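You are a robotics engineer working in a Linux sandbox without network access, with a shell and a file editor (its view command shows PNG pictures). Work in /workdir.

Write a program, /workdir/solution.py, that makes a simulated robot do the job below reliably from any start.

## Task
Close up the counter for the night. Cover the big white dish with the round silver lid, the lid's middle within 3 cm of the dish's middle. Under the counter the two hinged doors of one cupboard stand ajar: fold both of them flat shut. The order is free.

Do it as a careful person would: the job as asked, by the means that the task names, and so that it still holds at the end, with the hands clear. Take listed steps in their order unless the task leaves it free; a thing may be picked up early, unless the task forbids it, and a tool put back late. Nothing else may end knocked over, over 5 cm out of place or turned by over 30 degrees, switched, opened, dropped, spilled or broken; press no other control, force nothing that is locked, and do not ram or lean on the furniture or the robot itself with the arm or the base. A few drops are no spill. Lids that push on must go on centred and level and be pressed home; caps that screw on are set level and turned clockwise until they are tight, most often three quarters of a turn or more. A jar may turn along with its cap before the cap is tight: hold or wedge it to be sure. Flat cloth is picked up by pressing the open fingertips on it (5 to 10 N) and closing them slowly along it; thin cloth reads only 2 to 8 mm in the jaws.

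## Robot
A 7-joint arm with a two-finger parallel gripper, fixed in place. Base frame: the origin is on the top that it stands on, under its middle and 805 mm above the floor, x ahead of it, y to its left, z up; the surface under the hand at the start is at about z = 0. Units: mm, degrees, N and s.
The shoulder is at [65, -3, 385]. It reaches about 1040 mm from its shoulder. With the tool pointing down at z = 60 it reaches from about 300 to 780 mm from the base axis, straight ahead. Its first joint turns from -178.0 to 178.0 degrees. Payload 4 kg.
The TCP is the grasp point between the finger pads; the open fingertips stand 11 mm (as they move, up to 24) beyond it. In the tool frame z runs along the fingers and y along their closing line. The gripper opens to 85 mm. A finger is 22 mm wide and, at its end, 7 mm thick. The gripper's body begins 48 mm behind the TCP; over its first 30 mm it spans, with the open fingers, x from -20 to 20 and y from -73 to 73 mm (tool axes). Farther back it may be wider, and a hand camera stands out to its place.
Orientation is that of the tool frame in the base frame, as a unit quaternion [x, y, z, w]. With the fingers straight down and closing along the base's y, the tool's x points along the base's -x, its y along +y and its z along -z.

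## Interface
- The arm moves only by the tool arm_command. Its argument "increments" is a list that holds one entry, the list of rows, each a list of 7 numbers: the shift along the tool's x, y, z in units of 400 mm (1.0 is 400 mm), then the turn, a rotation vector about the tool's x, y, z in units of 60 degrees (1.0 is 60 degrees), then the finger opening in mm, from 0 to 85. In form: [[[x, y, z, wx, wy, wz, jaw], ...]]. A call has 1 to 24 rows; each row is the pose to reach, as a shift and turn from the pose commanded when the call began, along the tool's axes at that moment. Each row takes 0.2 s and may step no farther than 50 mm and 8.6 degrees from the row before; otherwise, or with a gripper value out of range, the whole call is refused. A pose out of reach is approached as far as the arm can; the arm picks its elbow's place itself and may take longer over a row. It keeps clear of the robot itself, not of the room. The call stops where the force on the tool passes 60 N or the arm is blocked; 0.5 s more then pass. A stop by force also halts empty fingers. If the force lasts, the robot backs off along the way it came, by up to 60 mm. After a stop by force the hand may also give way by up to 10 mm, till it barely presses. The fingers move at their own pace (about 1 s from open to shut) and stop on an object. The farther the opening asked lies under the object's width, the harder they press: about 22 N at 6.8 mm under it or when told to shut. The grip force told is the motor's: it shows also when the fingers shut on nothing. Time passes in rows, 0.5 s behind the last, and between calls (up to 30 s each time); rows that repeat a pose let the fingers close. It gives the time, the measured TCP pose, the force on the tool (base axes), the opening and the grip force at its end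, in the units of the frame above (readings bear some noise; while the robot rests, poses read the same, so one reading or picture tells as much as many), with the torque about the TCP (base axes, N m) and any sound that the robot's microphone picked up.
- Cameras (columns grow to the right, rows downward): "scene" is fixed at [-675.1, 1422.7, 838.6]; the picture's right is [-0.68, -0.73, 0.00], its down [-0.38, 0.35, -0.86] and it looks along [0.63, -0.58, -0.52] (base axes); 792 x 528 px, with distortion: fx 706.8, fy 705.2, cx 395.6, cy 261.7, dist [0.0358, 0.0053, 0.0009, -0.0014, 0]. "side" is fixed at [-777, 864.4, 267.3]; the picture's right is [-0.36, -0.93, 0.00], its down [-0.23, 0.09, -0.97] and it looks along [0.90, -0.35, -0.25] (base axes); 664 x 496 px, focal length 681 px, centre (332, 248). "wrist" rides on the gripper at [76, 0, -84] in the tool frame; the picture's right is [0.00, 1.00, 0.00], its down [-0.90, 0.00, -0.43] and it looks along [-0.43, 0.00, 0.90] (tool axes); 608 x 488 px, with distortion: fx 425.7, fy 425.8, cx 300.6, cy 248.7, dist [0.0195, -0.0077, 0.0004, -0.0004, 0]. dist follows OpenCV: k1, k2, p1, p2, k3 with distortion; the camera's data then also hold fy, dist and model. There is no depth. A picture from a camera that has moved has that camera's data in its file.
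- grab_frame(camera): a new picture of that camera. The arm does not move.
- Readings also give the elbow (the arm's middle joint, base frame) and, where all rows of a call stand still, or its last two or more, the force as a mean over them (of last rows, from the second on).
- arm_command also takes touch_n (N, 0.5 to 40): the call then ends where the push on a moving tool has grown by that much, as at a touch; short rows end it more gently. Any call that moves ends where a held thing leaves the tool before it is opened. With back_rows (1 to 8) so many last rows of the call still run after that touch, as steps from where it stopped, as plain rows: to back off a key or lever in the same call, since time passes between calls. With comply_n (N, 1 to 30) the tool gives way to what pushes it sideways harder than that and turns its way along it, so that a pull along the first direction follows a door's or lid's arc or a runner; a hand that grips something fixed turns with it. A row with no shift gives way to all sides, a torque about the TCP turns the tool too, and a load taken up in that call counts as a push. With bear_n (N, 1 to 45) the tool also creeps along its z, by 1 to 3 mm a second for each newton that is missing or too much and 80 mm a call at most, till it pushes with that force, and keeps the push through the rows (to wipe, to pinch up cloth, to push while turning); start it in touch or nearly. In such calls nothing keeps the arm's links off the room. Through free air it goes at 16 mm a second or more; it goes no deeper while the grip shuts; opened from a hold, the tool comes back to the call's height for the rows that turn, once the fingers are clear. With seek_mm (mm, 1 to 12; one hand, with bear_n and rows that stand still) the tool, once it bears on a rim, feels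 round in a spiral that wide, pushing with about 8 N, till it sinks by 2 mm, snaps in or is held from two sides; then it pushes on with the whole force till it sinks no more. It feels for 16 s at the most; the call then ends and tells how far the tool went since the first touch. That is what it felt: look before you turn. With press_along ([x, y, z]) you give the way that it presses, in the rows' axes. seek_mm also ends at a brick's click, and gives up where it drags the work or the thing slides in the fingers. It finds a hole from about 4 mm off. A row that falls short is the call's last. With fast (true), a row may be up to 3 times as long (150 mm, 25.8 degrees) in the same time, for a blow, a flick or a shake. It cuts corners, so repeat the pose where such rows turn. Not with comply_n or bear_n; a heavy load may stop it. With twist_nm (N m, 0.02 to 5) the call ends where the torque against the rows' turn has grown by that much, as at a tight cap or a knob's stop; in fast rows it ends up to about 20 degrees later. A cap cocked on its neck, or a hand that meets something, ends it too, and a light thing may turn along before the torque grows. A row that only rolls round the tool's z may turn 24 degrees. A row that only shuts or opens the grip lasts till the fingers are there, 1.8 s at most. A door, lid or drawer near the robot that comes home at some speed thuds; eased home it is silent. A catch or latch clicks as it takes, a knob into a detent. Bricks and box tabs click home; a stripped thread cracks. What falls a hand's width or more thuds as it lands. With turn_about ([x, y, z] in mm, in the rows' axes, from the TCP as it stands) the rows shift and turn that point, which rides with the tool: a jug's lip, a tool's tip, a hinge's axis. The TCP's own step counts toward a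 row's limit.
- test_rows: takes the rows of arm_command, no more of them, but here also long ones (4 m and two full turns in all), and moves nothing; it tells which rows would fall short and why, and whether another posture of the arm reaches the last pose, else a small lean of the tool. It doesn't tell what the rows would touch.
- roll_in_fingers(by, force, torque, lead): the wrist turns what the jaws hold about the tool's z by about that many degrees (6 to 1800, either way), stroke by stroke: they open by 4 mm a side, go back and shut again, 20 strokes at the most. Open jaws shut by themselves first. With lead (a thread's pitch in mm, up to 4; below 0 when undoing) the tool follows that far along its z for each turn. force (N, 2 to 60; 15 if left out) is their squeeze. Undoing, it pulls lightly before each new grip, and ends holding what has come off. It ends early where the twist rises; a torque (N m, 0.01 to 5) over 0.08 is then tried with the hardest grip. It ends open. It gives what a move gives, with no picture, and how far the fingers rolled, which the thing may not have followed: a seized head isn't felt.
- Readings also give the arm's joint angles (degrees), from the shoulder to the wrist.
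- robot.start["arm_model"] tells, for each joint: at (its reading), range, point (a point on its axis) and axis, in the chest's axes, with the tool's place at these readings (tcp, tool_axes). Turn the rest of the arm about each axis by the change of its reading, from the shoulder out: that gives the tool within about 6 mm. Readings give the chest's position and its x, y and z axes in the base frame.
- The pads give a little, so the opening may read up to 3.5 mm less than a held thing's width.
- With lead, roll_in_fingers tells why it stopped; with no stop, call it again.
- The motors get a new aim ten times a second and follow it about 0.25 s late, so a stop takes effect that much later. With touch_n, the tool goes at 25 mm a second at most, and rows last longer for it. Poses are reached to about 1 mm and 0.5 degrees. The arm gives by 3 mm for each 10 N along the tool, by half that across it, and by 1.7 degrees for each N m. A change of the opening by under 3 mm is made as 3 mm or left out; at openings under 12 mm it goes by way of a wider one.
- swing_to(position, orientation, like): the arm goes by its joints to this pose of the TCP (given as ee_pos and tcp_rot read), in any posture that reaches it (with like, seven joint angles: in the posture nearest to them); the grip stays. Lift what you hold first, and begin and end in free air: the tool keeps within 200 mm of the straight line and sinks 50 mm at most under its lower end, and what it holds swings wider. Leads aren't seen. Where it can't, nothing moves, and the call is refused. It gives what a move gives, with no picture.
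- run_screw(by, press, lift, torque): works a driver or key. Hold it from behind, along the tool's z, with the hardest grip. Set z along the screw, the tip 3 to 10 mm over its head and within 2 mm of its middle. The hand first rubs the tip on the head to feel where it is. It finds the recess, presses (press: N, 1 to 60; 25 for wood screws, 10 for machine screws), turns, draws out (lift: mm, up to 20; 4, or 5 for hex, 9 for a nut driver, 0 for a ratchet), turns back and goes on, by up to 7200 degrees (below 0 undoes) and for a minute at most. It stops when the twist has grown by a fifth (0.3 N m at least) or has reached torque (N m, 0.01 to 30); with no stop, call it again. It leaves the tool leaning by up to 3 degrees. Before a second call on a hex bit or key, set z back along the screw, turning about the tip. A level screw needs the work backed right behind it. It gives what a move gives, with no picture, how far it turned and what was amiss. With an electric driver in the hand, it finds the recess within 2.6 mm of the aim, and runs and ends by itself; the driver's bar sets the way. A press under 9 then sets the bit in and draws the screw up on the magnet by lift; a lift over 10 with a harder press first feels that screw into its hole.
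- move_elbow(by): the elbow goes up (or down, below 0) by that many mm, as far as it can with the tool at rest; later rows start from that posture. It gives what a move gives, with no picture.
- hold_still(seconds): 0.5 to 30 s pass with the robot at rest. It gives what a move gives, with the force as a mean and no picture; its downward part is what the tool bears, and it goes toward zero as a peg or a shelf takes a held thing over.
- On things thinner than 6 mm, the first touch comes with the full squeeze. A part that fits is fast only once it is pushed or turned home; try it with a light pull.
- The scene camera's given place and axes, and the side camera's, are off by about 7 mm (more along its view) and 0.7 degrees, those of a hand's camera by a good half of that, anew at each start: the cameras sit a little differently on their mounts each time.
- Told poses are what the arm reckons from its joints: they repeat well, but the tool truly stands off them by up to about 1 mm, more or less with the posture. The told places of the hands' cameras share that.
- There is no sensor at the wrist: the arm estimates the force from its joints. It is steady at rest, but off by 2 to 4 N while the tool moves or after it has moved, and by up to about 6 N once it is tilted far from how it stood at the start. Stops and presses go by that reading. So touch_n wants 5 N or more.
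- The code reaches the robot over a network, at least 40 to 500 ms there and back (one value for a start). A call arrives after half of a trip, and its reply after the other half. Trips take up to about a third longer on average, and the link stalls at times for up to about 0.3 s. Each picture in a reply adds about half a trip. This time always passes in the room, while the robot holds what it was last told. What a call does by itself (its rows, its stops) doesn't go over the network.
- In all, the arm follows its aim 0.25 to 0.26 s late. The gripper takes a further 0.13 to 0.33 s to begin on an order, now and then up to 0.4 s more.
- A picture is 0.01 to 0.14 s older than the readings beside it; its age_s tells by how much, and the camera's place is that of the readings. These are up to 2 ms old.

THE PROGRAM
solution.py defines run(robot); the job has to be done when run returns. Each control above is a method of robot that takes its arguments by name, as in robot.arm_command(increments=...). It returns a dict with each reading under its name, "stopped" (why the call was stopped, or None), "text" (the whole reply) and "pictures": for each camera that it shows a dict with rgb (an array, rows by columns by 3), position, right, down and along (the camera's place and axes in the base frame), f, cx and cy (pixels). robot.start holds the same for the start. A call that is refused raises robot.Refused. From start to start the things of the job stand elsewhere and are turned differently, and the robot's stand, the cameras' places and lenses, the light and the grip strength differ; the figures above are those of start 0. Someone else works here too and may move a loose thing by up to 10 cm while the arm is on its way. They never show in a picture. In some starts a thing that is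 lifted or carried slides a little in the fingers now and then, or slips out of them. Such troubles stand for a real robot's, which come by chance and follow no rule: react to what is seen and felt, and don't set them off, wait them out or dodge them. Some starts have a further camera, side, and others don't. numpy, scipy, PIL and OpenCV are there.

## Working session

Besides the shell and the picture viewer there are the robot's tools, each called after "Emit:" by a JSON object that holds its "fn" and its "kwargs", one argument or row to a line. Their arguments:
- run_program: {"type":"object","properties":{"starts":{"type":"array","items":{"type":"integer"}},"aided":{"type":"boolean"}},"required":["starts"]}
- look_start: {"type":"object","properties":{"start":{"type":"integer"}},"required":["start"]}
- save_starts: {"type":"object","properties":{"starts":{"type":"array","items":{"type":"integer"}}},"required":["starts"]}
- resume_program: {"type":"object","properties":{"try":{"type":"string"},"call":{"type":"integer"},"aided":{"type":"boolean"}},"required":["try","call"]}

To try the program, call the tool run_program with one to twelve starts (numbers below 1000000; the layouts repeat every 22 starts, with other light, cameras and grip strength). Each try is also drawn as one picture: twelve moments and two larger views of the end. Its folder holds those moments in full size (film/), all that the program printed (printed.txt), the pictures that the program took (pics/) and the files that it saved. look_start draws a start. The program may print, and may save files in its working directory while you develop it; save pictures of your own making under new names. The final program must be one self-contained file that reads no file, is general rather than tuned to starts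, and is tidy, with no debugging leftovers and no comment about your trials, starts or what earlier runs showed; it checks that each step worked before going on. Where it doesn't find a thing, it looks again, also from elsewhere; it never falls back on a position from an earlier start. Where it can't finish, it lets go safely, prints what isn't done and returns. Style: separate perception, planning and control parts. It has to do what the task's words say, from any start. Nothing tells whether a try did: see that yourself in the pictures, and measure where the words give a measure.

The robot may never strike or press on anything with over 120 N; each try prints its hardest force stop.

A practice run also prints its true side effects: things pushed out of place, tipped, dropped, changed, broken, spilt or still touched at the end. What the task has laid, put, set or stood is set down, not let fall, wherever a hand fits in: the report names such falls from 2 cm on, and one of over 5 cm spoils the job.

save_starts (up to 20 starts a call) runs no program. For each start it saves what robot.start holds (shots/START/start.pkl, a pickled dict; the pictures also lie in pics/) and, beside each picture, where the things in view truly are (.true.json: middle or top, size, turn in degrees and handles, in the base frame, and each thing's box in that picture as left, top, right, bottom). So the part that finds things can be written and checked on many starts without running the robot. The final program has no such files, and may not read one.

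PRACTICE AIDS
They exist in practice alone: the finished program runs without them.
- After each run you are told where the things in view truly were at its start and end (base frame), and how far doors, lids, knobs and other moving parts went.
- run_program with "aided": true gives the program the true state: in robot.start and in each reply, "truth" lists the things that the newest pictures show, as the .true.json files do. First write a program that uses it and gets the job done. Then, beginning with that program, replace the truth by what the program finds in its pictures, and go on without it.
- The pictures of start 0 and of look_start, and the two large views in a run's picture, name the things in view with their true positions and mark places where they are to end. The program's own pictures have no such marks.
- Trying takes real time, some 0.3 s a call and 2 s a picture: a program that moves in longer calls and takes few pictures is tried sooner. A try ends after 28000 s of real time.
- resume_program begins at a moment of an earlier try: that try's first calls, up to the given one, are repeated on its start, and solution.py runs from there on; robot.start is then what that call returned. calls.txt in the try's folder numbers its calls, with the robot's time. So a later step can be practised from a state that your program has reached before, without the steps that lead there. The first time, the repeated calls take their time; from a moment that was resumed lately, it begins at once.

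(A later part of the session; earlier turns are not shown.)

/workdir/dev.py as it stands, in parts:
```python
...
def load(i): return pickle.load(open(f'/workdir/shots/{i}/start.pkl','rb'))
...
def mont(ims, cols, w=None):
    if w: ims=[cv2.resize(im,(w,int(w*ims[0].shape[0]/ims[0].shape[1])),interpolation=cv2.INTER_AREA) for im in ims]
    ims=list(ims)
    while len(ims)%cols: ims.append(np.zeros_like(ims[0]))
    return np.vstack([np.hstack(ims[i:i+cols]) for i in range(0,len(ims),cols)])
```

```bash
cd /workdir && ls runs/018_start7712 runs/018_start7712/pics | head -70 | tr '\n' ' '; echo; sed -n 1,200p runs/018_start7712/calls.txt | cut -c1-150 | sed -n '20,75p'
```

```text
runs/018_start7712: calls.txt film film.png pics printed.txt solution.py  runs/018_start7712/pics: 000_scene.json 000_scene.png 000_side.json 000_side.png 000_wrist.json 000_wrist.png 005_wrist.json 005_wrist.png 008_wrist.json 008_wrist.png 026_wrist.json 026_wrist.png 028_wrist.json 028_wrist.png 029_scene.json 029_scene.png 030_scene.json 030_scene.png 032_wrist.json 032_wrist.png 036_wrist.json 036_wrist.png 041_wrist.json 041_wrist.png 042_scene.json 042_scene.png 044_wrist.json 044_wrist.png 046_wrist.json 046_wrist.png 050_wrist.json 050_wrist.png 053_wrist.json 053_wrist.png 058_scene.json 058_scene.png 059_wrist.json 059_wrist.png 070_wrist.json 070_wrist.png 072_wrist.json 072_wrist.png 074_wrist.json 074_wrist.png 075_scene.json 075_scene.png 077_wrist.json 077_wrist.png 081_wrist.json 081_wrist.png 083_wrist.json 083_wrist.png 091_wrist.json 091_wrist.png 092_scene.json 092_scene.png 094_wrist.json 094_wrist.png 098_wrist.json 098_wrist.png 100_wrist.json 
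20 69.0 s grab_frame
21 69.7 s grab_frame
22 69.8 s grab_frame
23 72.8 s arm_command
24 72.9 s grab_frame
25 75.6 s arm_command
26 78.8 s arm_command
27 78.9 s grab_frame
28 80.5 s arm_command
29 82.0 s arm_command
30 85.2 s arm_command
31 85.2 s grab_frame
32 86.2 s grab_frame
33 88.8 s arm_command
34 88.9 s grab_frame
35 90.9 s arm_command
36 91.0 s grab_frame
37 93.6 s arm_command
38 96.8 s arm_command
39 96.9 s grab_frame
40 99.4 s arm_command
41 99.5 s grab_frame
42 101.9 s arm_command
43 104.1 s arm_command
44 108.5 s arm_command
45 108.5 s grab_frame
46 108.7 s grab_frame
47 111.6 s arm_command
48 113.1 s arm_command
49 114.7 s arm_command
50 116.3 s arm_command
51 118.5 s arm_command
52 119.8 s arm_command
53 120.6 s arm_command
54 122.4 s arm_command
55 122.5 s grab_frame
56 124.5 s arm_command
57 124.6 s grab_frame
58 126.1 s arm_command
59 126.2 s grab_frame
60 127.1 s grab_frame
61 129.3 s arm_command
62 129.4 s grab_frame
63 132.2 s arm_command
64 135.3 s arm_command
65 135.4 s grab_frame
66 137.9 s arm_command
67 137.9 s grab_frame
68 140.4 s arm_command
69 141.8 s arm_command
70 143.9 s arm_command
71 145.5 s arm_command
72 146.3 s arm_command
73 148.9 s arm_command
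74 149.0 s grab_frame
75 149.7 s grab_frame
```

View /workdir/runs/018_start7712/film.png

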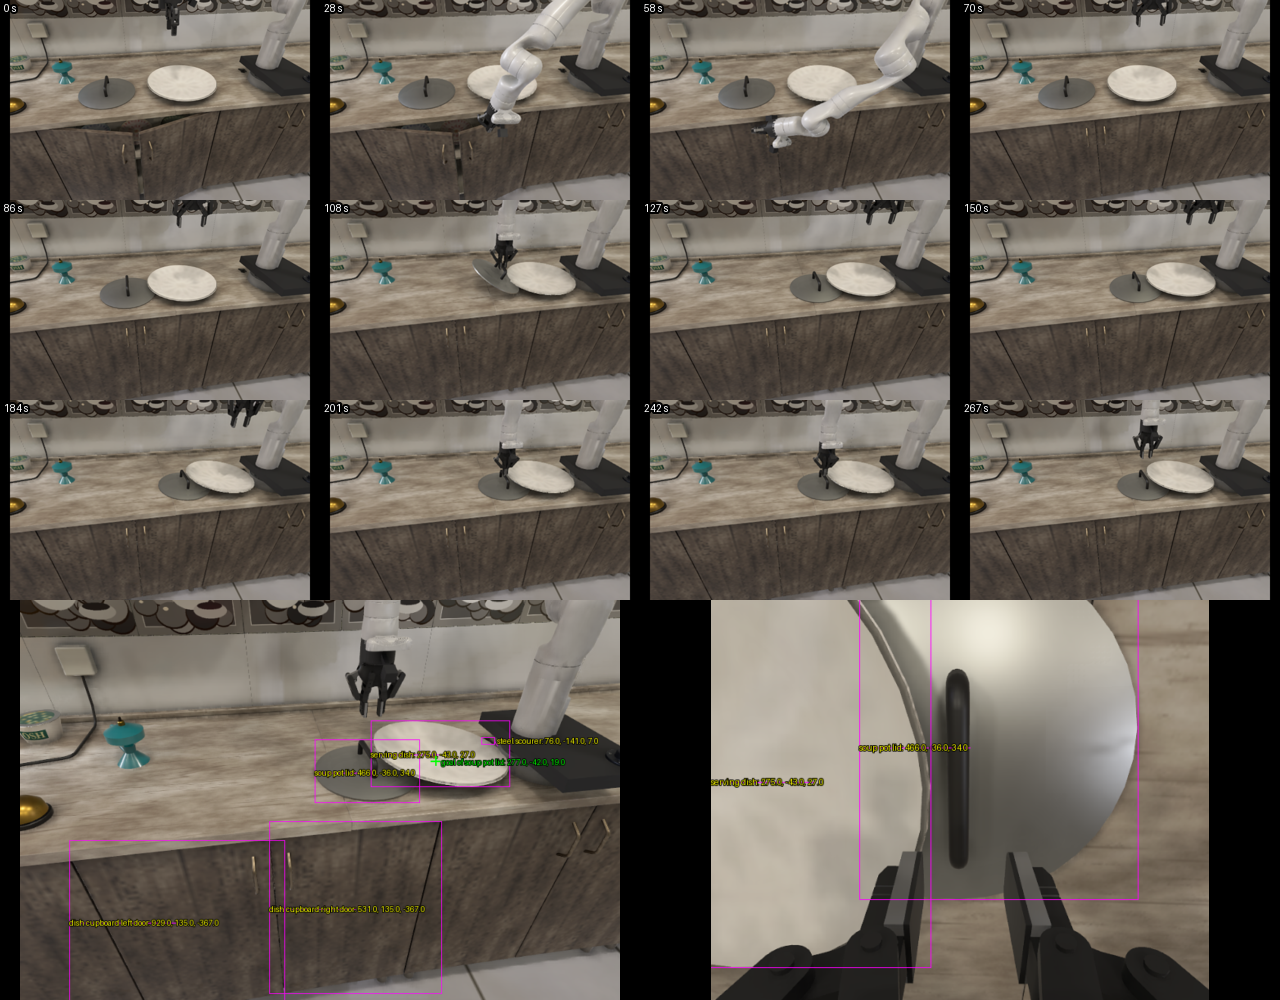

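```bash
cd /workdir && cat > tmp/m.py <<'EOF'
import pickle,cv2,numpy as np,sys,glob
sys.path.insert(0,'/workdir')
from dev import mont
P='/workdir/runs/018_start7712/pics/'
ims=[cv2.imread(P+f) for f in ('046_wrist.png','053_wrist.png','059_wrist.png')]
for r,k in (('009_start11',15),('009_start0',None),('013_start34',None)):
    L=open(f'/workdir/runs/{r}/log.txt').read().splitlines()
    k=[int(a.split()[1]) for a,b in zip(L,L[1:]) if a.startswith('look') and 'handle_shift' in b][-1]
    ims.append(pickle.load(open(f'/workdir/runs/{r}/v_{k:02d}_wrist.pkl','rb'))['pic']['rgb'][...,::-1])
cv2.imwrite('/workdir/tmp/m.png',mont(ims,3,380))
EOF
python3 tmp/m.py
```

```text
(no output)
```

View /workdir/tmp/m.png

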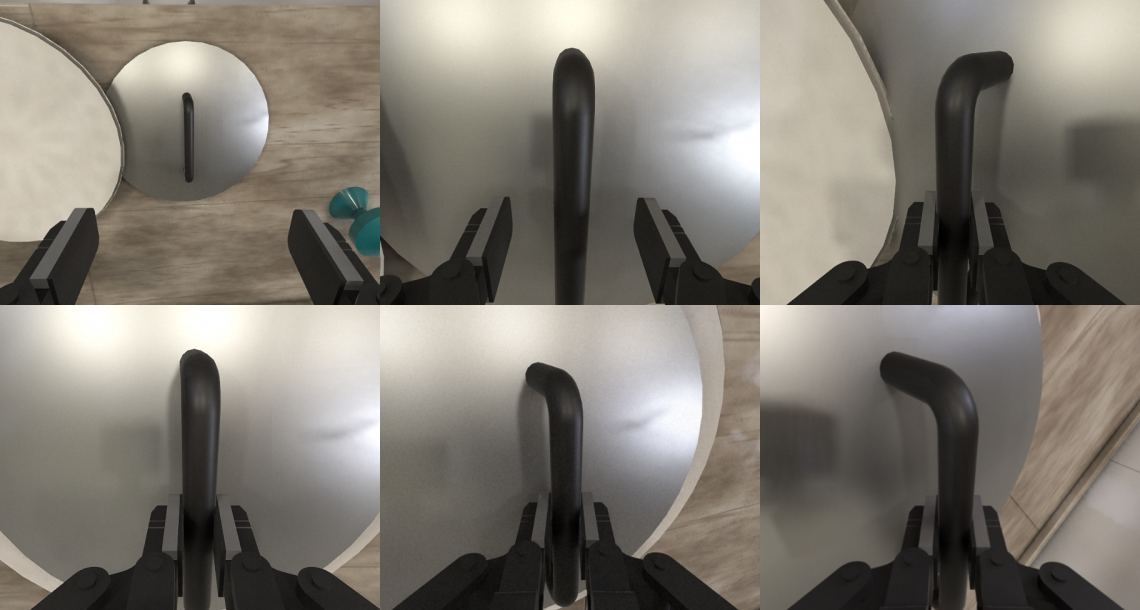

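```bash
cd /workdir; ls; cat build.sh; wc -l src/*; cat src/a_head.py src/c_planning.py
```

```text
__pycache__
build.sh
dev.py
digest.py
log.txt
montage.py
pics
runs
shots
solution.py
solution_clean_018.py
src
src_008
start0
t_coarse.py
t_dbg.py
t_edge.py
t_edge2.py
t_fine.py
t_push.py
tmp
cd /workdir; cat src/a_head.py src/b_perception.py src/c_planning.py src/d_control.py > solution.py
[ "$1" = dev ] && cat src/z_dev.py >> solution.py
python3 -m py_compile solution.py && wc -l solution.py
  139 src/a_head.py
  409 src/b_perception.py
  168 src/c_planning.py
  381 src/d_control.py
    8 src/z_blind.py
   24 src/z_dev.py
   45 src/z_fault.py
 1174 total
"""Close up the counter: push both cupboard doors shut and lay the lid on the dish.

Units are mm, degrees and N, in the robot's base frame; the counter top is z = 0.
"""
from dataclasses import dataclass

import cv2
import numpy as np
from scipy.ndimage import gaussian_filter, maximum_filter
from scipy.optimize import least_squares
from scipy.spatial.transform import Rotation

# The things of the job.
DISH_RADIUS = 171.0
DISH_HEIGHT = 41.0
DISH_FLOOR = 12.0           # height of the dish's inside at its middle
LID_RADIUS = 135.0
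LID_SEAT = 26.0             # height of the lid's rim when it lies in the dish
HANDLE_HEIGHT = 62.0        # axis of the handle's bar above the lid's rim
HANDLE_HALF_SPAN = 60.0
HANDLE_FOOT = 22.0          # height at which the handle's legs leave the lid
HANDLE_RADIUS = 7.5
DOOR_TOP = -29.0
OVERHANG = 19.0             # of the counter's edge beyond shut doors

# The robot.
SHOULDER = np.array([60.0, 0.0, 385.0])
WRIST_TO_TCP = 310.0
CAMERA_IN_TOOL = np.array([76.0, 0.0, -84.0])

UP = np.array([0.0, 0.0, 1.0])


class Trouble(Exception):
    """A step did not go as planned."""


# ---------------------------------------------------------------- geometry

def sin(degrees):
    return np.sin(np.radians(degrees))


def cos(degrees):
    return np.cos(np.radians(degrees))


def length(vector):
    return float(np.linalg.norm(vector))


def unit(vector):
    return np.asarray(vector, float) / length(vector)


def level(point, z=0.0):
    """The point moved vertically to height z."""
    return np.array([point[0], point[1], z], float)


def heading(degrees):
    """Horizontal unit vector(s) at the given angle(s) from the base's x."""
    degrees = np.asarray(degrees, float)
    return np.stack([cos(degrees), sin(degrees), np.zeros_like(degrees)], -1)


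def bearing(vector):
    return float(np.degrees(np.arctan2(vector[1], vector[0])))


def rotation(vector_degrees):
    return Rotation.from_rotvec(vector_degrees, degrees=True).as_matrix()


def frame(z, x):
    """Axes (as columns) with the given z and with x as near as possible to the given x."""
    z = unit(z)
    x = unit(x - z * (x @ z))
    return np.column_stack([x, np.cross(z, x), z])


@dataclass
class Pose:
    position: np.ndarray
    axes: np.ndarray

    def shifted(self, by):
        return Pose(self.position + by, self.axes)

    def place(self, local_points):
        return self.position + np.asarray(local_points, float) @ self.axes.T


@dataclass
class Edge:
    """The counter's front edge: a point on it and the direction out into the aisle."""
    point: np.ndarray
    out: np.ndarray

    @property
    def along(self):
        return np.cross(self.out, UP)

    def beyond(self, point):
        return float((point - self.point) @ self.out)

    def nearest(self, point):
        return self.point + self.along * ((point - self.point) @ self.along)


@dataclass
class Door:
    """A door in plan: its hinge, the way it runs from there when shut, and its opening."""
    hinge: np.ndarray
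    run: np.ndarray
    width: float
    angle: float

    @property
    def shut_end(self):
        return self.hinge + self.width * self.run


@dataclass
class Grip:
    """How the lid was taken."""
    lid: Pose       # where it lay
    hold: Pose      # the tool in the lid's frame
    seen: Pose      # the lid in the tool's frame, as the hand camera places it


def tool_pose(reading):
    return Pose(np.array(reading["ee_pos"], float),
                Rotation.from_quat(reading["tcp_rot"]).as_matrix())


def wrist_of(pose):
    return pose.position - WRIST_TO_TCP * pose.axes[:, 2]



# ---------------------------------------------------------------- planning

FAR_SPAN = 705.0            # shoulder to wrist, with the elbow still a little bent
FULL_SPAN = 730.0           # the same, with the arm all but straight
NEAR_SPAN = 300.0           # shoulder to wrist, with the elbow not yet fully folded
TUCK_RADIUS = 290.0         # a wrist this near the base turns clear of wall and wall cupboards
HEADROOM_DEPTH = 170.0      # a raised wrist stays this near the front edge, for the same reason
CAMERA_AIM = unit((-0.36, 0.0, 0.93))   # in the tool frame: a little above the fingertips
SHUT_FINGERTIP = np.array([-11.0, 0.0, 24.0])
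PUSH_HEIGHT = -78.0         # below the counter's edge and above the door handles
PUSH_INSET = 100.0          # from a door's free edge, past its handle
CARRY_HEIGHT = DISH_HEIGHT + 22.0


def span(pose):
    return length(wrist_of(pose) - SHOULDER)


def away_from_base(point):
    return unit(level(point - SHOULDER))


def wrist_roll(pose):
    """Angle of the tool's x from the arm's heading; the last joint reads about the same."""
    turn = bearing(pose.axes[:, 0]) - bearing(wrist_of(pose) - SHOULDER)
    return (turn + 180) % 360 - 180


def least_lean(plan, leans=range(0, 56, 2)):
    """The most upright of the plans (lists of poses) that lies within reach."""
    for limit in (FAR_SPAN, FULL_SPAN):
        for lean in leans:
            poses = plan(lean)
            if max(span(pose) for pose in poses) < limit:
                return poses
    raise Trouble("a pose that the job needs is out of reach")


def tucked(towards, height, axes):
    return Pose(level(SHOULDER, height) + TUCK_RADIUS * away_from_base(towards), axes)


def plan_overview(direction):
    """A high pose with the hand tucked in and its camera looking outwards past the fingers."""
    return tucked(SHOULDER + heading(direction), 430.0, frame(-UP, heading(direction + 160)))


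def camera_pose(position, axes):
    return Pose(position - axes @ CAMERA_IN_TOOL, axes)


def plan_look(target, edge, distance=410.0):
    """A pose from which the hand camera sees a place on the counter, from the aisle side."""
    def plan(lean):
        for slant in (0, 4, 8, 12, 16, 20):
            z = sin(lean) * away_from_base(target) - sin(slant) * edge.out - cos(lean) * UP
            axes = frame(z, edge.out)
            pose = camera_pose(level(target, 30.0) - distance * axes @ CAMERA_AIM, axes)
            if edge.beyond(wrist_of(pose)) > -HEADROOM_DEPTH:
                break
        return [pose]

    return least_lean(plan)[0]


def ahead_along(edge, point):
    """The direction along the edge that leads from the robot towards the point."""
    return edge.along * np.sign((point - SHOULDER) @ edge.along)


def plan_edge_look(point, edge):
    """A pose with the hand camera above the counter's edge, looking down past it."""
    def plan(lean):
        sight = sin(lean) * ahead_along(edge, point) - cos(lean) * UP
        return [camera_pose(edge.nearest(point) - 400 * sight, frame(sight + 0.27 * edge.out, edge.out))]

    return least_lean(plan)[0]


def plan_push(door, edge):
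    """Poses of the shut fingers, from in front of a door to just short of its shut plane.

    The hand slants in as the door closes, so that it passes under the counter's edge.
    """
    radius = door.width - PUSH_INSET
    ahead = ahead_along(edge, door.shut_end)

    def pose(stand_off, lean):
        tip = (level(door.hinge, PUSH_HEIGHT) + stand_off * edge.out
               + np.sqrt(radius ** 2 - stand_off ** 2) * door.run)
        slant = np.interp(stand_off, (25, 115), (45, 15))
        z = sin(lean) * ahead - cos(lean) * (sin(slant) * edge.out + cos(slant) * UP)
        axes = frame(z, cos(slant) * edge.out - sin(slant) * UP)
        return Pose(tip - axes @ SHUT_FINGERTIP, axes)

    start = np.clip(radius * sin(door.angle) + 40, 80, 0.97 * radius)
    return least_lean(lambda lean: [pose(d, lean) for d in np.linspace(start, 22, 4)],
                      range(10, 62, 2))


def pair_of(doors):
    """Both doors of the cupboard, the nearer first; one of them may be too nearly shut to show."""
    if len(doors) < 2 or length(doors[0].shut_end - doors[1].shut_end) > 80:
        door = max(doors, key=lambda door: door.width)
        doors = [door, Door(door.hinge + 2 * door.width * door.run, -door.run, door.width, 4.0)]
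    return sorted(doors, key=lambda door: length(door.hinge - SHOULDER))


def facing_hand(lid, edge):
    """The same lid with its x towards the handle's end at which the hand camera is to be."""
    if lid.axes[:, 0] @ (away_from_base(lid.position) + edge.out) < 0:
        return Pose(lid.position, lid.axes * (-1, -1, 1))
    return lid


def plan_grasp(lid):
    """The tool's pose on the handle and the opening for it; it leans as far as reach demands."""
    def plan(lean):
        z = sin(lean) * away_from_base(lid.position) - cos(lean) * lid.axes[:, 2]
        axes = frame(z, lid.axes[:, 0])
        grasp = Pose(lid.position - lean / 12 * axes[:, 2], axes)
        return [grasp, backed_off(grasp, 110)]

    grasp = least_lean(plan)[0]
    sideways = abs(grasp.axes[:, 1] @ lid.axes[:, 2])
    return grasp, 58.0 - 28.0 * sideways


def backed_off(pose, distance):
    return pose.shifted(-distance * pose.axes[:, 2])


def relative(pose, to):
    return Pose(to.axes.T @ (pose.position - to.position), to.axes.T @ pose.axes)


def holding_at(middle, rim_height, yaw, hold):
    """The tool's pose that has the held lid level; `hold` is the tool in the lid's frame."""
    lid = Pose(level(middle, rim_height + HANDLE_HEIGHT), frame(UP, heading(yaw)))
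    return Pose(lid.place(hold.position), lid.axes @ hold.axes)


def placing_yaw(dish, yaw, hold, edge):
    """The lid's turn over the dish: swung towards the aisle where the arm would be cramped."""
    towards_aisle = -np.sign(np.cross(away_from_base(dish), edge.out)[2])
    best, best_span = yaw, 0.0
    for turned in yaw + towards_aisle * np.arange(0, 111, 10):
        pose = holding_at(dish, LID_SEAT, turned, hold)
        if abs(wrist_roll(pose)) < 150 and span(pose) > best_span + 3:
            best, best_span = turned, span(pose)
        if best_span > NEAR_SPAN:
            break
    return best


def interpolate(start, waypoints, step, turn):
    """Poses at most `step` and `turn` apart along straight lines through the waypoints."""
    poses = []
    for goal in waypoints:
        shift = goal.position - start.position
        spin = Rotation.from_matrix(goal.axes @ start.axes.T).as_rotvec(degrees=True)
        count = max(1, int(np.ceil(max(length(shift) / step, length(spin) / turn))))
        poses += [Pose(start.position + share * shift, rotation(share * spin) @ start.axes)
                  for share in np.arange(1, count + 1) / count]
        start = goal
    return poses
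```

```bash
cd /workdir; cat src/b_perception.py
```

```text
# -------------------------------------------------------------- perception

class View:
    """A calibrated picture that is sampled at points in space.

    Colour is kept as log brightness ("light") and log red over blue ("warmth"), whose
    differences do not depend on exposure or colour cast. The robot itself is masked out.
    """

    def __init__(self, camera, picture, reading):
        self.picture = picture
        self.position = np.asarray(picture["position"], float)
        rgb = cv2.GaussianBlur(np.asarray(picture["rgb"], np.float32), (0, 0), 0.9) + 10.0
        light = np.log(rgb.mean(axis=2))
        warmth = cv2.GaussianBlur(np.log(rgb[..., 0] / rgb[..., 2]), (0, 0), 1.0)
        free = np.full(light.shape, 255, np.uint8)
        (self._mask_fingers if camera == "wrist" else self._mask_arm)(free, reading)
        self.layers = np.dstack([light, warmth, free / np.float32(255)])

    def project(self, points):
        """Pixel coordinates of the points, and their depths."""
        cam = self.picture
        rays = np.asarray(points, float) - self.position
        depth = rays @ np.asarray(cam["along"])
        x = np.clip(rays @ np.asarray(cam["right"]) / np.maximum(depth, 1.0), -2, 2)
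        y = np.clip(rays @ np.asarray(cam["down"]) / np.maximum(depth, 1.0), -2, 2)
        k1, k2, p1, p2, k3 = cam.get("dist", np.zeros(5))
        r2 = np.minimum(x * x + y * y, 1.5)
        gain = 1 + r2 * (k1 + r2 * (k2 + r2 * k3))
        u = x * gain + 2 * p1 * x * y + p2 * (r2 + 2 * x * x)
        v = y * gain + 2 * p2 * x * y + p1 * (r2 + 2 * y * y)
        pixels = np.stack([cam["cx"] + cam["f"] * u, cam["cy"] + cam.get("fy", cam["f"]) * v], -1)
        return pixels, depth

    def sample(self, points):
        """Light, warmth and visibility at an array of points."""
        pixels, depth = self.project(points)
        count = depth.size
        grid = np.zeros((-(-count // 1024) * 1024, 2), np.float32)
        grid[:count] = pixels.reshape(-1, 2)
        values = cv2.remap(self.layers, grid.reshape(-1, 1024, 2), None, cv2.INTER_LINEAR)
        values = values.reshape(-1, 3)[:count].reshape(depth.shape + (3,))
        return values[..., 0], values[..., 1], (values[..., 2] > 0.999) & (depth > 20)

    def step(self, inner, outer):
        """Change of light and of warmth from inner to outer points, and where both show."""
        light_in, warmth_in, seen_in = self.sample(inner)
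        light_out, warmth_out, seen_out = self.sample(outer)
        return light_out - light_in, warmth_out - warmth_in, seen_in & seen_out

    def _mask_fingers(self, free, reading):
        tool, gap = tool_pose(reading), reading["finger_gap"]
        inner, tip = gap / 2 - 4, 28 - 12 * (gap / 85) ** 2
        profile = ((inner, tip), (inner + 18, tip), (inner, -50), (inner + 50, -50))
        for side in (-1, 1):
            corners = [(x, side * y, z) for x in (-15, 15) for y, z in profile]
            outline = cv2.convexHull(self.project(tool.place(corners))[0].astype(np.int32))
            cv2.fillConvexPoly(free, outline, 0)

    def _mask_arm(self, free, reading):
        tool = tool_pose(reading)
        joints = [level(SHOULDER, 60), SHOULDER, reading["elbow"], wrist_of(tool), tool.position]
        for start, end in zip(joints, joints[1:]):
            for pixel, depth in zip(*self.project(np.linspace(start, end, 15))):
                if depth > 100:
                    radius = int(60 * self.picture["f"] / depth)
                    cv2.circle(free, tuple(int(c) for c in pixel), radius, 0, -1)


def plan_grid(middle, half_size, cell):
    """A square grid of points round `middle` at its height, indexed [x, y]."""
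    steps = np.arange(-half_size, half_size + cell / 2, cell)
    x, y = np.meshgrid(steps, steps, indexing="ij")
    return middle + np.stack([x, y, np.zeros_like(x)], -1)


def support(evidence, seen, least_share, axis=-1):
    """Mean evidence over the visible samples, discounted where too few are visible."""
    least = least_share * seen.shape[axis]
    return (evidence * seen).sum(axis) / np.maximum(seen.sum(axis), least)


def dish_rim_evidence(light_step, warmth_step):
    """The white dish is brighter than whatever lies round it."""
    return np.clip(-light_step / 0.2, -1, 1)


def lid_rim_evidence(light_step, warmth_step):
    """The metal lid is less warm in colour than the wood round it."""
    return np.clip(warmth_step / 0.1, -1, 1)


def floor_evidence(light_step, warmth_step):
    """The floor is brighter and cooler than a door."""
    return np.clip(light_step / 0.35 - warmth_step / 0.25, 0, 1)


def find_disc(view, middle, half_size, radius, evidence, margin=12.0, cell=5.0):
    """Best centre and score of a level disc at the height of `middle`, near `middle`."""
    border = int(np.ceil((radius + margin) / cell)) + 1
    grid = plan_grid(middle, half_size + border * cell, cell)
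    layers = view.sample(grid)
    size = len(grid) - 2 * border

    def ring_part(offset):
        i, j = border + np.rint(offset[:2] / cell).astype(int)
        return [layer[i:i + size, j:j + size] for layer in layers]

    directions = heading(np.arange(0, 360, 6))
    total, count = np.zeros((2, size, size), np.float32)
    for direction in directions:
        inner = ring_part(direction * (radius - margin))
        outer = ring_part(direction * (radius + margin))
        seen = inner[2] & outer[2]
        total += seen * evidence(outer[0] - inner[0], outer[1] - inner[1])
        count += seen
    score = gaussian_filter(total / np.maximum(count, 0.75 * len(directions)), 1.0)
    i, j = np.unravel_index(np.argmax(score), score.shape)
    return grid[i + border, j + border], float(score[i, j])


def spot_dish(view, near=(0, 0), within=1000.0):
    """Rough centre of the dish on the counter, with its score."""
    centre, score = find_disc(view, level(near, DISH_HEIGHT), within, DISH_RADIUS,
                              dish_rim_evidence)
    return level(centre), score


def spot_lid(view, near=(0, 0), within=1100.0):
    """Rough centre of the lid where it lies on the counter, with its score."""
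    centre, score = find_disc(view, level(near, 3.0), within, LID_RADIUS, lid_rim_evidence)
    return level(centre), score


def wood_colour(view, dish):
    """Light and warmth of the counter: the warmer half of what lies round the dish."""
    ring = dish + heading(np.arange(0, 360, 3))[:, None] * np.arange(215, 400, 10)[:, None]
    light, warmth, seen = view.sample(ring)
    if not seen.any():
        return None
    wood = seen & (warmth >= np.median(warmth[seen]))
    return np.median(light[wood]), np.median(warmth[wood])


def find_edge(view, dish, anchor, angles, offsets, half_length, margin):
    """The straight line with counter on one side and something darker or cooler on the other.

    Lines are tried whose outward normals lie at `angles`, at `offsets` from `anchor`.
    Returns the best edge and its score.
    """
    best = None, 0.0
    wood = wood_colour(view, dish)
    if wood is None:
        return best
    stations = np.linspace(-half_length, half_length, 90)[:, None]
    for angle in angles:
        out = heading(angle)
        lines = anchor + offsets[:, None, None] * out + stations * np.cross(out, UP)
        light, warmth, seen = view.sample(lines - margin * out)
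        light_out, warmth_out, seen_out = view.sample(lines + margin * out + DOOR_TOP * UP)
        wooden = (np.abs(light - wood[0]) < 0.45) & (np.abs(warmth - wood[1]) < 0.13)
        contrast = np.maximum((light - light_out) / 0.5, (warmth - warmth_out) / 0.15)
        scores = support(wooden * np.clip(contrast, 0, 1), seen & seen_out, 0.6)
        scores = gaussian_filter(scores, 1.0)
        k = int(np.argmax(scores))
        if scores[k] > best[1]:
            best = Edge(anchor + offsets[k] * out, out), float(scores[k])
    return best


def spot_edge(view, dish):
    """The counter's front edge, roughly: it passes near the dish, with the robot behind it."""
    angles = [a for a in np.arange(0, 360, 1.5) if dish @ heading(a) > -150]
    return find_edge(view, dish, dish, angles, np.arange(90.0, 330.0, 5.0), 600.0, 10.0)


def measure_edge(view, dish, rough, within):
    """The counter's front edge, seen from right above it; None if it does not show."""
    anchor = rough.nearest(view.position)
    angles = bearing(rough.out) + np.arange(-8, 8.1, 0.5)
    edge, score = find_edge(view, dish, anchor, angles, np.arange(-within, within, 1.0), 280.0, 3.0)
    return edge if score > 0.45 else None


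def find_door(view, edge, run):
    """The door whose top runs out from under the counter along `run`, dark against the floor."""
    hinges = (edge.nearest(view.position) - OVERHANG * edge.out + DOOR_TOP * UP
              + np.arange(-750.0, 0.0, 5.0)[:, None] * run)
    stations = np.arange(0.0, 650.0, 5.0)
    best, best_length = None, 100.0
    for angle in np.arange(4.0, 60.0, 0.5):
        normal = cos(angle) * edge.out - sin(angle) * run
        tops = hinges[:, None] + stations[:, None] * (cos(angle) * run + sin(angle) * edge.out)
        light, warmth, seen = view.step(tops - 2 * normal, tops + 2 * normal)
        wide_light, wide_warmth, wide_seen = view.step(tops - 8 * normal, tops + 8 * normal)
        far_light, far_warmth, far_seen = view.step(tops + 8 * normal, tops + 26 * normal)
        outline = (floor_evidence(light, warmth) * floor_evidence(wide_light, wide_warmth)
                   * (1 - far_seen * floor_evidence(far_light, far_warmth) ** 2))
        counted = seen & wide_seen & (stations * sin(angle) > OVERHANG + 8)
        votes = np.where(counted, 1.4 * outline - 0.4, 0.0)
        traced = 5.0 * np.cumsum(votes, axis=1)
        traced[:, stations < 250] = 0
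        k, end = np.unravel_index(np.argmax(traced), traced.shape)
        if traced[k, end] > best_length and counted[k, end:end + 4].all():
            best = Door(level(hinges[k]), run, float(stations[end]), float(angle))
            best_length = traced[k, end]
    return best


def find_doors(view, edge):
    """The doors that stand ajar, as seen from above the counter's edge."""
    doors = [find_door(view, edge, side * edge.along) for side in (1, -1)]
    return [door for door in doors if door is not None]


def measure_dish(view, near, within=150.0):
    """Centre of the dish from an ellipse through its rim; None if too little of it shows."""
    centre, score = find_disc(view, level(near, DISH_HEIGHT), within, DISH_RADIUS,
                              dish_rim_evidence, margin=10.0, cell=3.0)
    if score < 0.45:
        return None
    angles = np.arange(0.0, 360.0, 3.0)
    radii = np.arange(DISH_RADIUS - 16, DISH_RADIUS + 16, 0.5)
    spokes = heading(angles)[:, None]
    rim = centre + spokes * radii[:, None]
    light, _, seen = view.step(rim - 2 * spokes, rim + 2 * spokes)
    good = seen.all(axis=1) & (light.min(axis=1) < -0.1)
    if good.mean() < 0.5:
        return None
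    found, angles = radii[np.argmin(light, axis=1)][good], angles[good]
    terms = np.column_stack([cos(angles), sin(angles), cos(2 * angles), sin(2 * angles),
                             np.ones(len(angles))])
    fit = least_squares(lambda c: terms @ c - found, [0, 0, 0, 0, DISH_RADIUS],
                        loss="cauchy", f_scale=1.5)
    if np.mean(np.abs(fit.fun) < 3) < 0.6:
        return None
    return level(centre) + level(fit.x)


# The lid's frame has its origin in the middle of the handle's bar, x along the bar and z up.
RIM_OUTWARD = heading(np.arange(0, 360, 6))
RIM_POINTS = LID_RADIUS * RIM_OUTWARD - HANDLE_HEIGHT * UP
BAR_POINTS = np.linspace(-48, 48, 13)[:, None] * heading(0)
LEG_POINTS = np.array([(side * HANDLE_HALF_SPAN, 0, z - HANDLE_HEIGHT)
                       for side in (-1, 1) for z in np.linspace(HANDLE_FOOT + 6, 46, 3)])


def darkness(view, points, across, offset=HANDLE_RADIUS + 5):
    """How much darker a tube is than both its sides (0 to 1), and where that shows."""
    samples = [view.sample(points + shift * across) for shift in (-offset, offset, -4.0, 4.0)]
    left, right, near_left, near_right = (sample[0] for sample in samples)
    contrast = np.minimum(left, right) - (near_left + near_right) / 2
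    return np.clip(contrast / 0.5, 0, 1), np.all([sample[2] for sample in samples], axis=0)


def across_sight(view, points, direction):
    """Unit vectors square to a tube's direction and to the line of sight."""
    across = np.cross(points - view.position, direction)
    return across / np.linalg.norm(across, axis=-1, keepdims=True)


def find_bars(view, near, within, count=3):
    """Places and directions of dark, level bars of the handle's size near a point."""
    cell = 2.5
    grid = plan_grid(level(near, HANDLE_HEIGHT + 12), within, cell)
    yaws = np.arange(0.0, 180.0, 7.5)
    half = int(55 / cell)
    scores = []
    for yaw in yaws:
        dark, seen = darkness(view, grid, heading(yaw + 90), offset=15.0)
        line = np.zeros((2 * half + 1,) * 2, np.float32)
        i, j = (half + np.rint(np.linspace(-half, half, 61)[:, None] * heading(yaw)[:2])).T
        line[i.astype(int), j.astype(int)] = 1
        scores.append(cv2.filter2D((dark * seen).astype(np.float32), -1, line / line.sum(),
                                   borderType=cv2.BORDER_CONSTANT))
    scores = np.array(scores)
    best = gaussian_filter(scores.max(axis=0), 1.0)
    peaks = np.argwhere((best == maximum_filter(best, 25)) & (best > 0.25))
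    peaks = sorted(peaks, key=lambda peak: -best[tuple(peak)])[:count]
    return [(grid[i, j], yaws[np.argmax(scores[:, i, j])]) for i, j in peaks]


def guess_lids(view, bar, yaw, count=6):
    """The lid poses, level or leaning, whose rims fit best with the handle at a seen bar."""
    sight = bar - view.position
    slants = np.arange(-16.0, 17.0, 4.0)
    tilts = [rotation((a, b, 0)) @ rotation(yaw * UP)
             for a in slants for b in slants if np.hypot(a, b) < 18.5]
    spots = [bar + sight * (z - bar[2]) / sight[2] + shift * heading(yaw)
             for z in HANDLE_HEIGHT + np.arange(-9, 55, 9) for shift in np.arange(-21, 22, 7)]
    positions, axes = np.repeat(spots, len(tilts), axis=0), np.tile(tilts, (len(spots), 1, 1))
    rim = positions[:, None] + np.einsum("nij,kj->nki", axes, RIM_POINTS)
    outward = np.einsum("nij,kj->nki", axes, RIM_OUTWARD)
    light, warmth, seen = view.step(rim - 5 * outward, rim + 5 * outward)
    contrast = np.clip(np.abs(light) / 0.4 + np.maximum(warmth, 0) / 0.15, 0, 1)
    scores = support(contrast, seen, 0.6) * (rim[..., 2].min(axis=1) > -20)
    return [Pose(positions[k], axes[k]) for k in np.argsort(-scores)[:count]]


def match_lid_outline(view, lid, search):
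    """Points of the lid's model, where each is seen, and the outline's normal there."""
    shifts = np.linspace(-search, search, 41)[:, None]

    def strongest(local, trials, tangents, response, seen):
        good = seen.all(axis=1) & (response.max(axis=1) > 0.25)
        choice = np.argmax(response - 0.1 * np.abs(shifts.T) / search, axis=1)
        found = trials[np.arange(len(local)), choice]
        return local[good], found[good], across_sight(view, found, tangents)[good]

    outward = (RIM_OUTWARD @ lid.axes.T)[:, None]
    trials = lid.place(RIM_POINTS)[:, None] + shifts * outward
    light, warmth, seen = view.step(trials - 1.5 * outward, trials + 1.5 * outward)
    parts = [strongest(RIM_POINTS, trials, np.cross(lid.axes[:, 2], outward[:, 0]),
                       np.hypot(light / 0.3, np.maximum(warmth, 0) / 0.12), seen)]
    for local, tangent in ((BAR_POINTS, lid.axes[:, 0]), (LEG_POINTS, lid.axes[:, 2])):
        across = across_sight(view, lid.place(local), tangent)[:, None]
        trials = lid.place(local)[:, None] + shifts * across
        core, flank = (HANDLE_RADIUS - 2.5) * across, (HANDLE_RADIUS + 2.5) * across
        left, _, seen_left = view.step(trials - core, trials - flank)
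        right, _, seen_right = view.step(trials + core, trials + flank)
        response = np.sqrt(np.maximum(left, 0) * np.maximum(right, 0))
        parts.append(strongest(local, trials, tangent, response, seen_left & seen_right))
    return [np.vstack(column) for column in zip(*parts)]


def fit_lid(view, lid):
    """Refine a lid pose on the outlines of its rim and handle; also the share that fits."""
    for search in (12.0, 8.0, 5.0, 4.0):
        model, found, normals = match_lid_outline(view, lid, search)
        if len(model) < 20:
            return lid, 0.0

        def moved(change):
            return Pose(lid.position + change[:3], rotation(change[3:]) @ lid.axes)

        def misfit(change):
            gaps = ((moved(change).place(model) - found) * normals).sum(axis=1)
            return np.append(gaps, 0.05 * change)

        fit = least_squares(misfit, np.zeros(6), loss="cauchy", f_scale=search / 4)
        lid = moved(fit.x)
    possible = len(RIM_POINTS) + len(BAR_POINTS) + len(LEG_POINTS)
    return lid, float(np.sum(np.abs(fit.fun[:-6]) < 1.5) / possible)


def measure_lid(view, near, within=250.0):
    """Pose of the lid from a close view; None if it is not found."""
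    best, best_share = None, 0.5
    for bar, yaw in find_bars(view, near, within):
        for guess in guess_lids(view, bar, yaw):
            lid, share = fit_lid(view, guess)
            points = lid.place(BAR_POINTS)
            handle = support(*darkness(view, points, across_sight(view, points, lid.axes[:, 0])), 0.7)
            if share > best_share and handle > 0.35:
                best, best_share = lid, share
    return best


def handle_shift(view, lid):
    """How far the handle lies from the given pose, along and across its bar.

    This is for views from very near, which show only the handle's +x end.
    None if the handle is not about there.
    """
    across = across_sight(view, lid.place((35, 0, 0)), lid.axes[:, 0])
    shifts = np.arange(-18.0, 18.5, 0.5)
    stretch = lid.place(np.linspace(24, 44, 9)[:, None] * heading(0))
    dark, seen = darkness(view, stretch + shifts[:, None, None] * across, across, offset=11.0)
    scores = gaussian_filter(support(dark, seen, 0.5), 4.0)
    if scores.max() < 0.3:
        return None
    sideways = shifts[np.argmax(scores)]

    stations = np.arange(30.0, 100.0, 0.5)
    axis = lid.place(stations[:, None] * heading(0)) + sideways * across
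    light, _, seen = view.step(axis - 3 * lid.axes[:, 0], axis + 3 * lid.axes[:, 0])
    rise = gaussian_filter(light * seen, 2.0)
    if rise.max() < 0.35:
        return None
    return stations[np.argmax(rise)] - (HANDLE_HALF_SPAN + HANDLE_RADIUS), sideways


def lid_middle(lid):
    return level(lid.place(-HANDLE_HEIGHT / 2 * UP))


def lid_tilt(lid):
    return float(np.degrees(np.arccos(np.clip(lid.axes[2, 2], -1, 1))))


def settle(lid, dish, camera):
    """The lid slid along the line of sight till it rests on the counter or on the dish.

    Range is the least certain part of a single view, and what the lid lies on fixes it.
    """
    if lid_tilt(lid) < 4:
        lid = Pose(lid.position, frame(UP, lid.axes[:, 0]))
        ground = np.interp(length(lid_middle(lid) - dish), (0, 60, DISH_RADIUS + 20),
                           (LID_SEAT, DISH_HEIGHT, DISH_HEIGHT), right=0.0)
        rise = ground + HANDLE_HEIGHT - lid.position[2]
    else:
        lowest = min(lid.place(RIM_POINTS), key=lambda point: point[2])
        from_centre = length(level(lowest) - dish)
        ground = np.interp(from_centre, (0, LID_RADIUS, DISH_RADIUS),
                           (DISH_FLOOR, LID_SEAT, DISH_HEIGHT), right=0.0)
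        rise = ground - lowest[2]
    sight = lid.position - camera
    return lid.shifted(sight * np.clip(rise, -18, 18) / sight[2])
```

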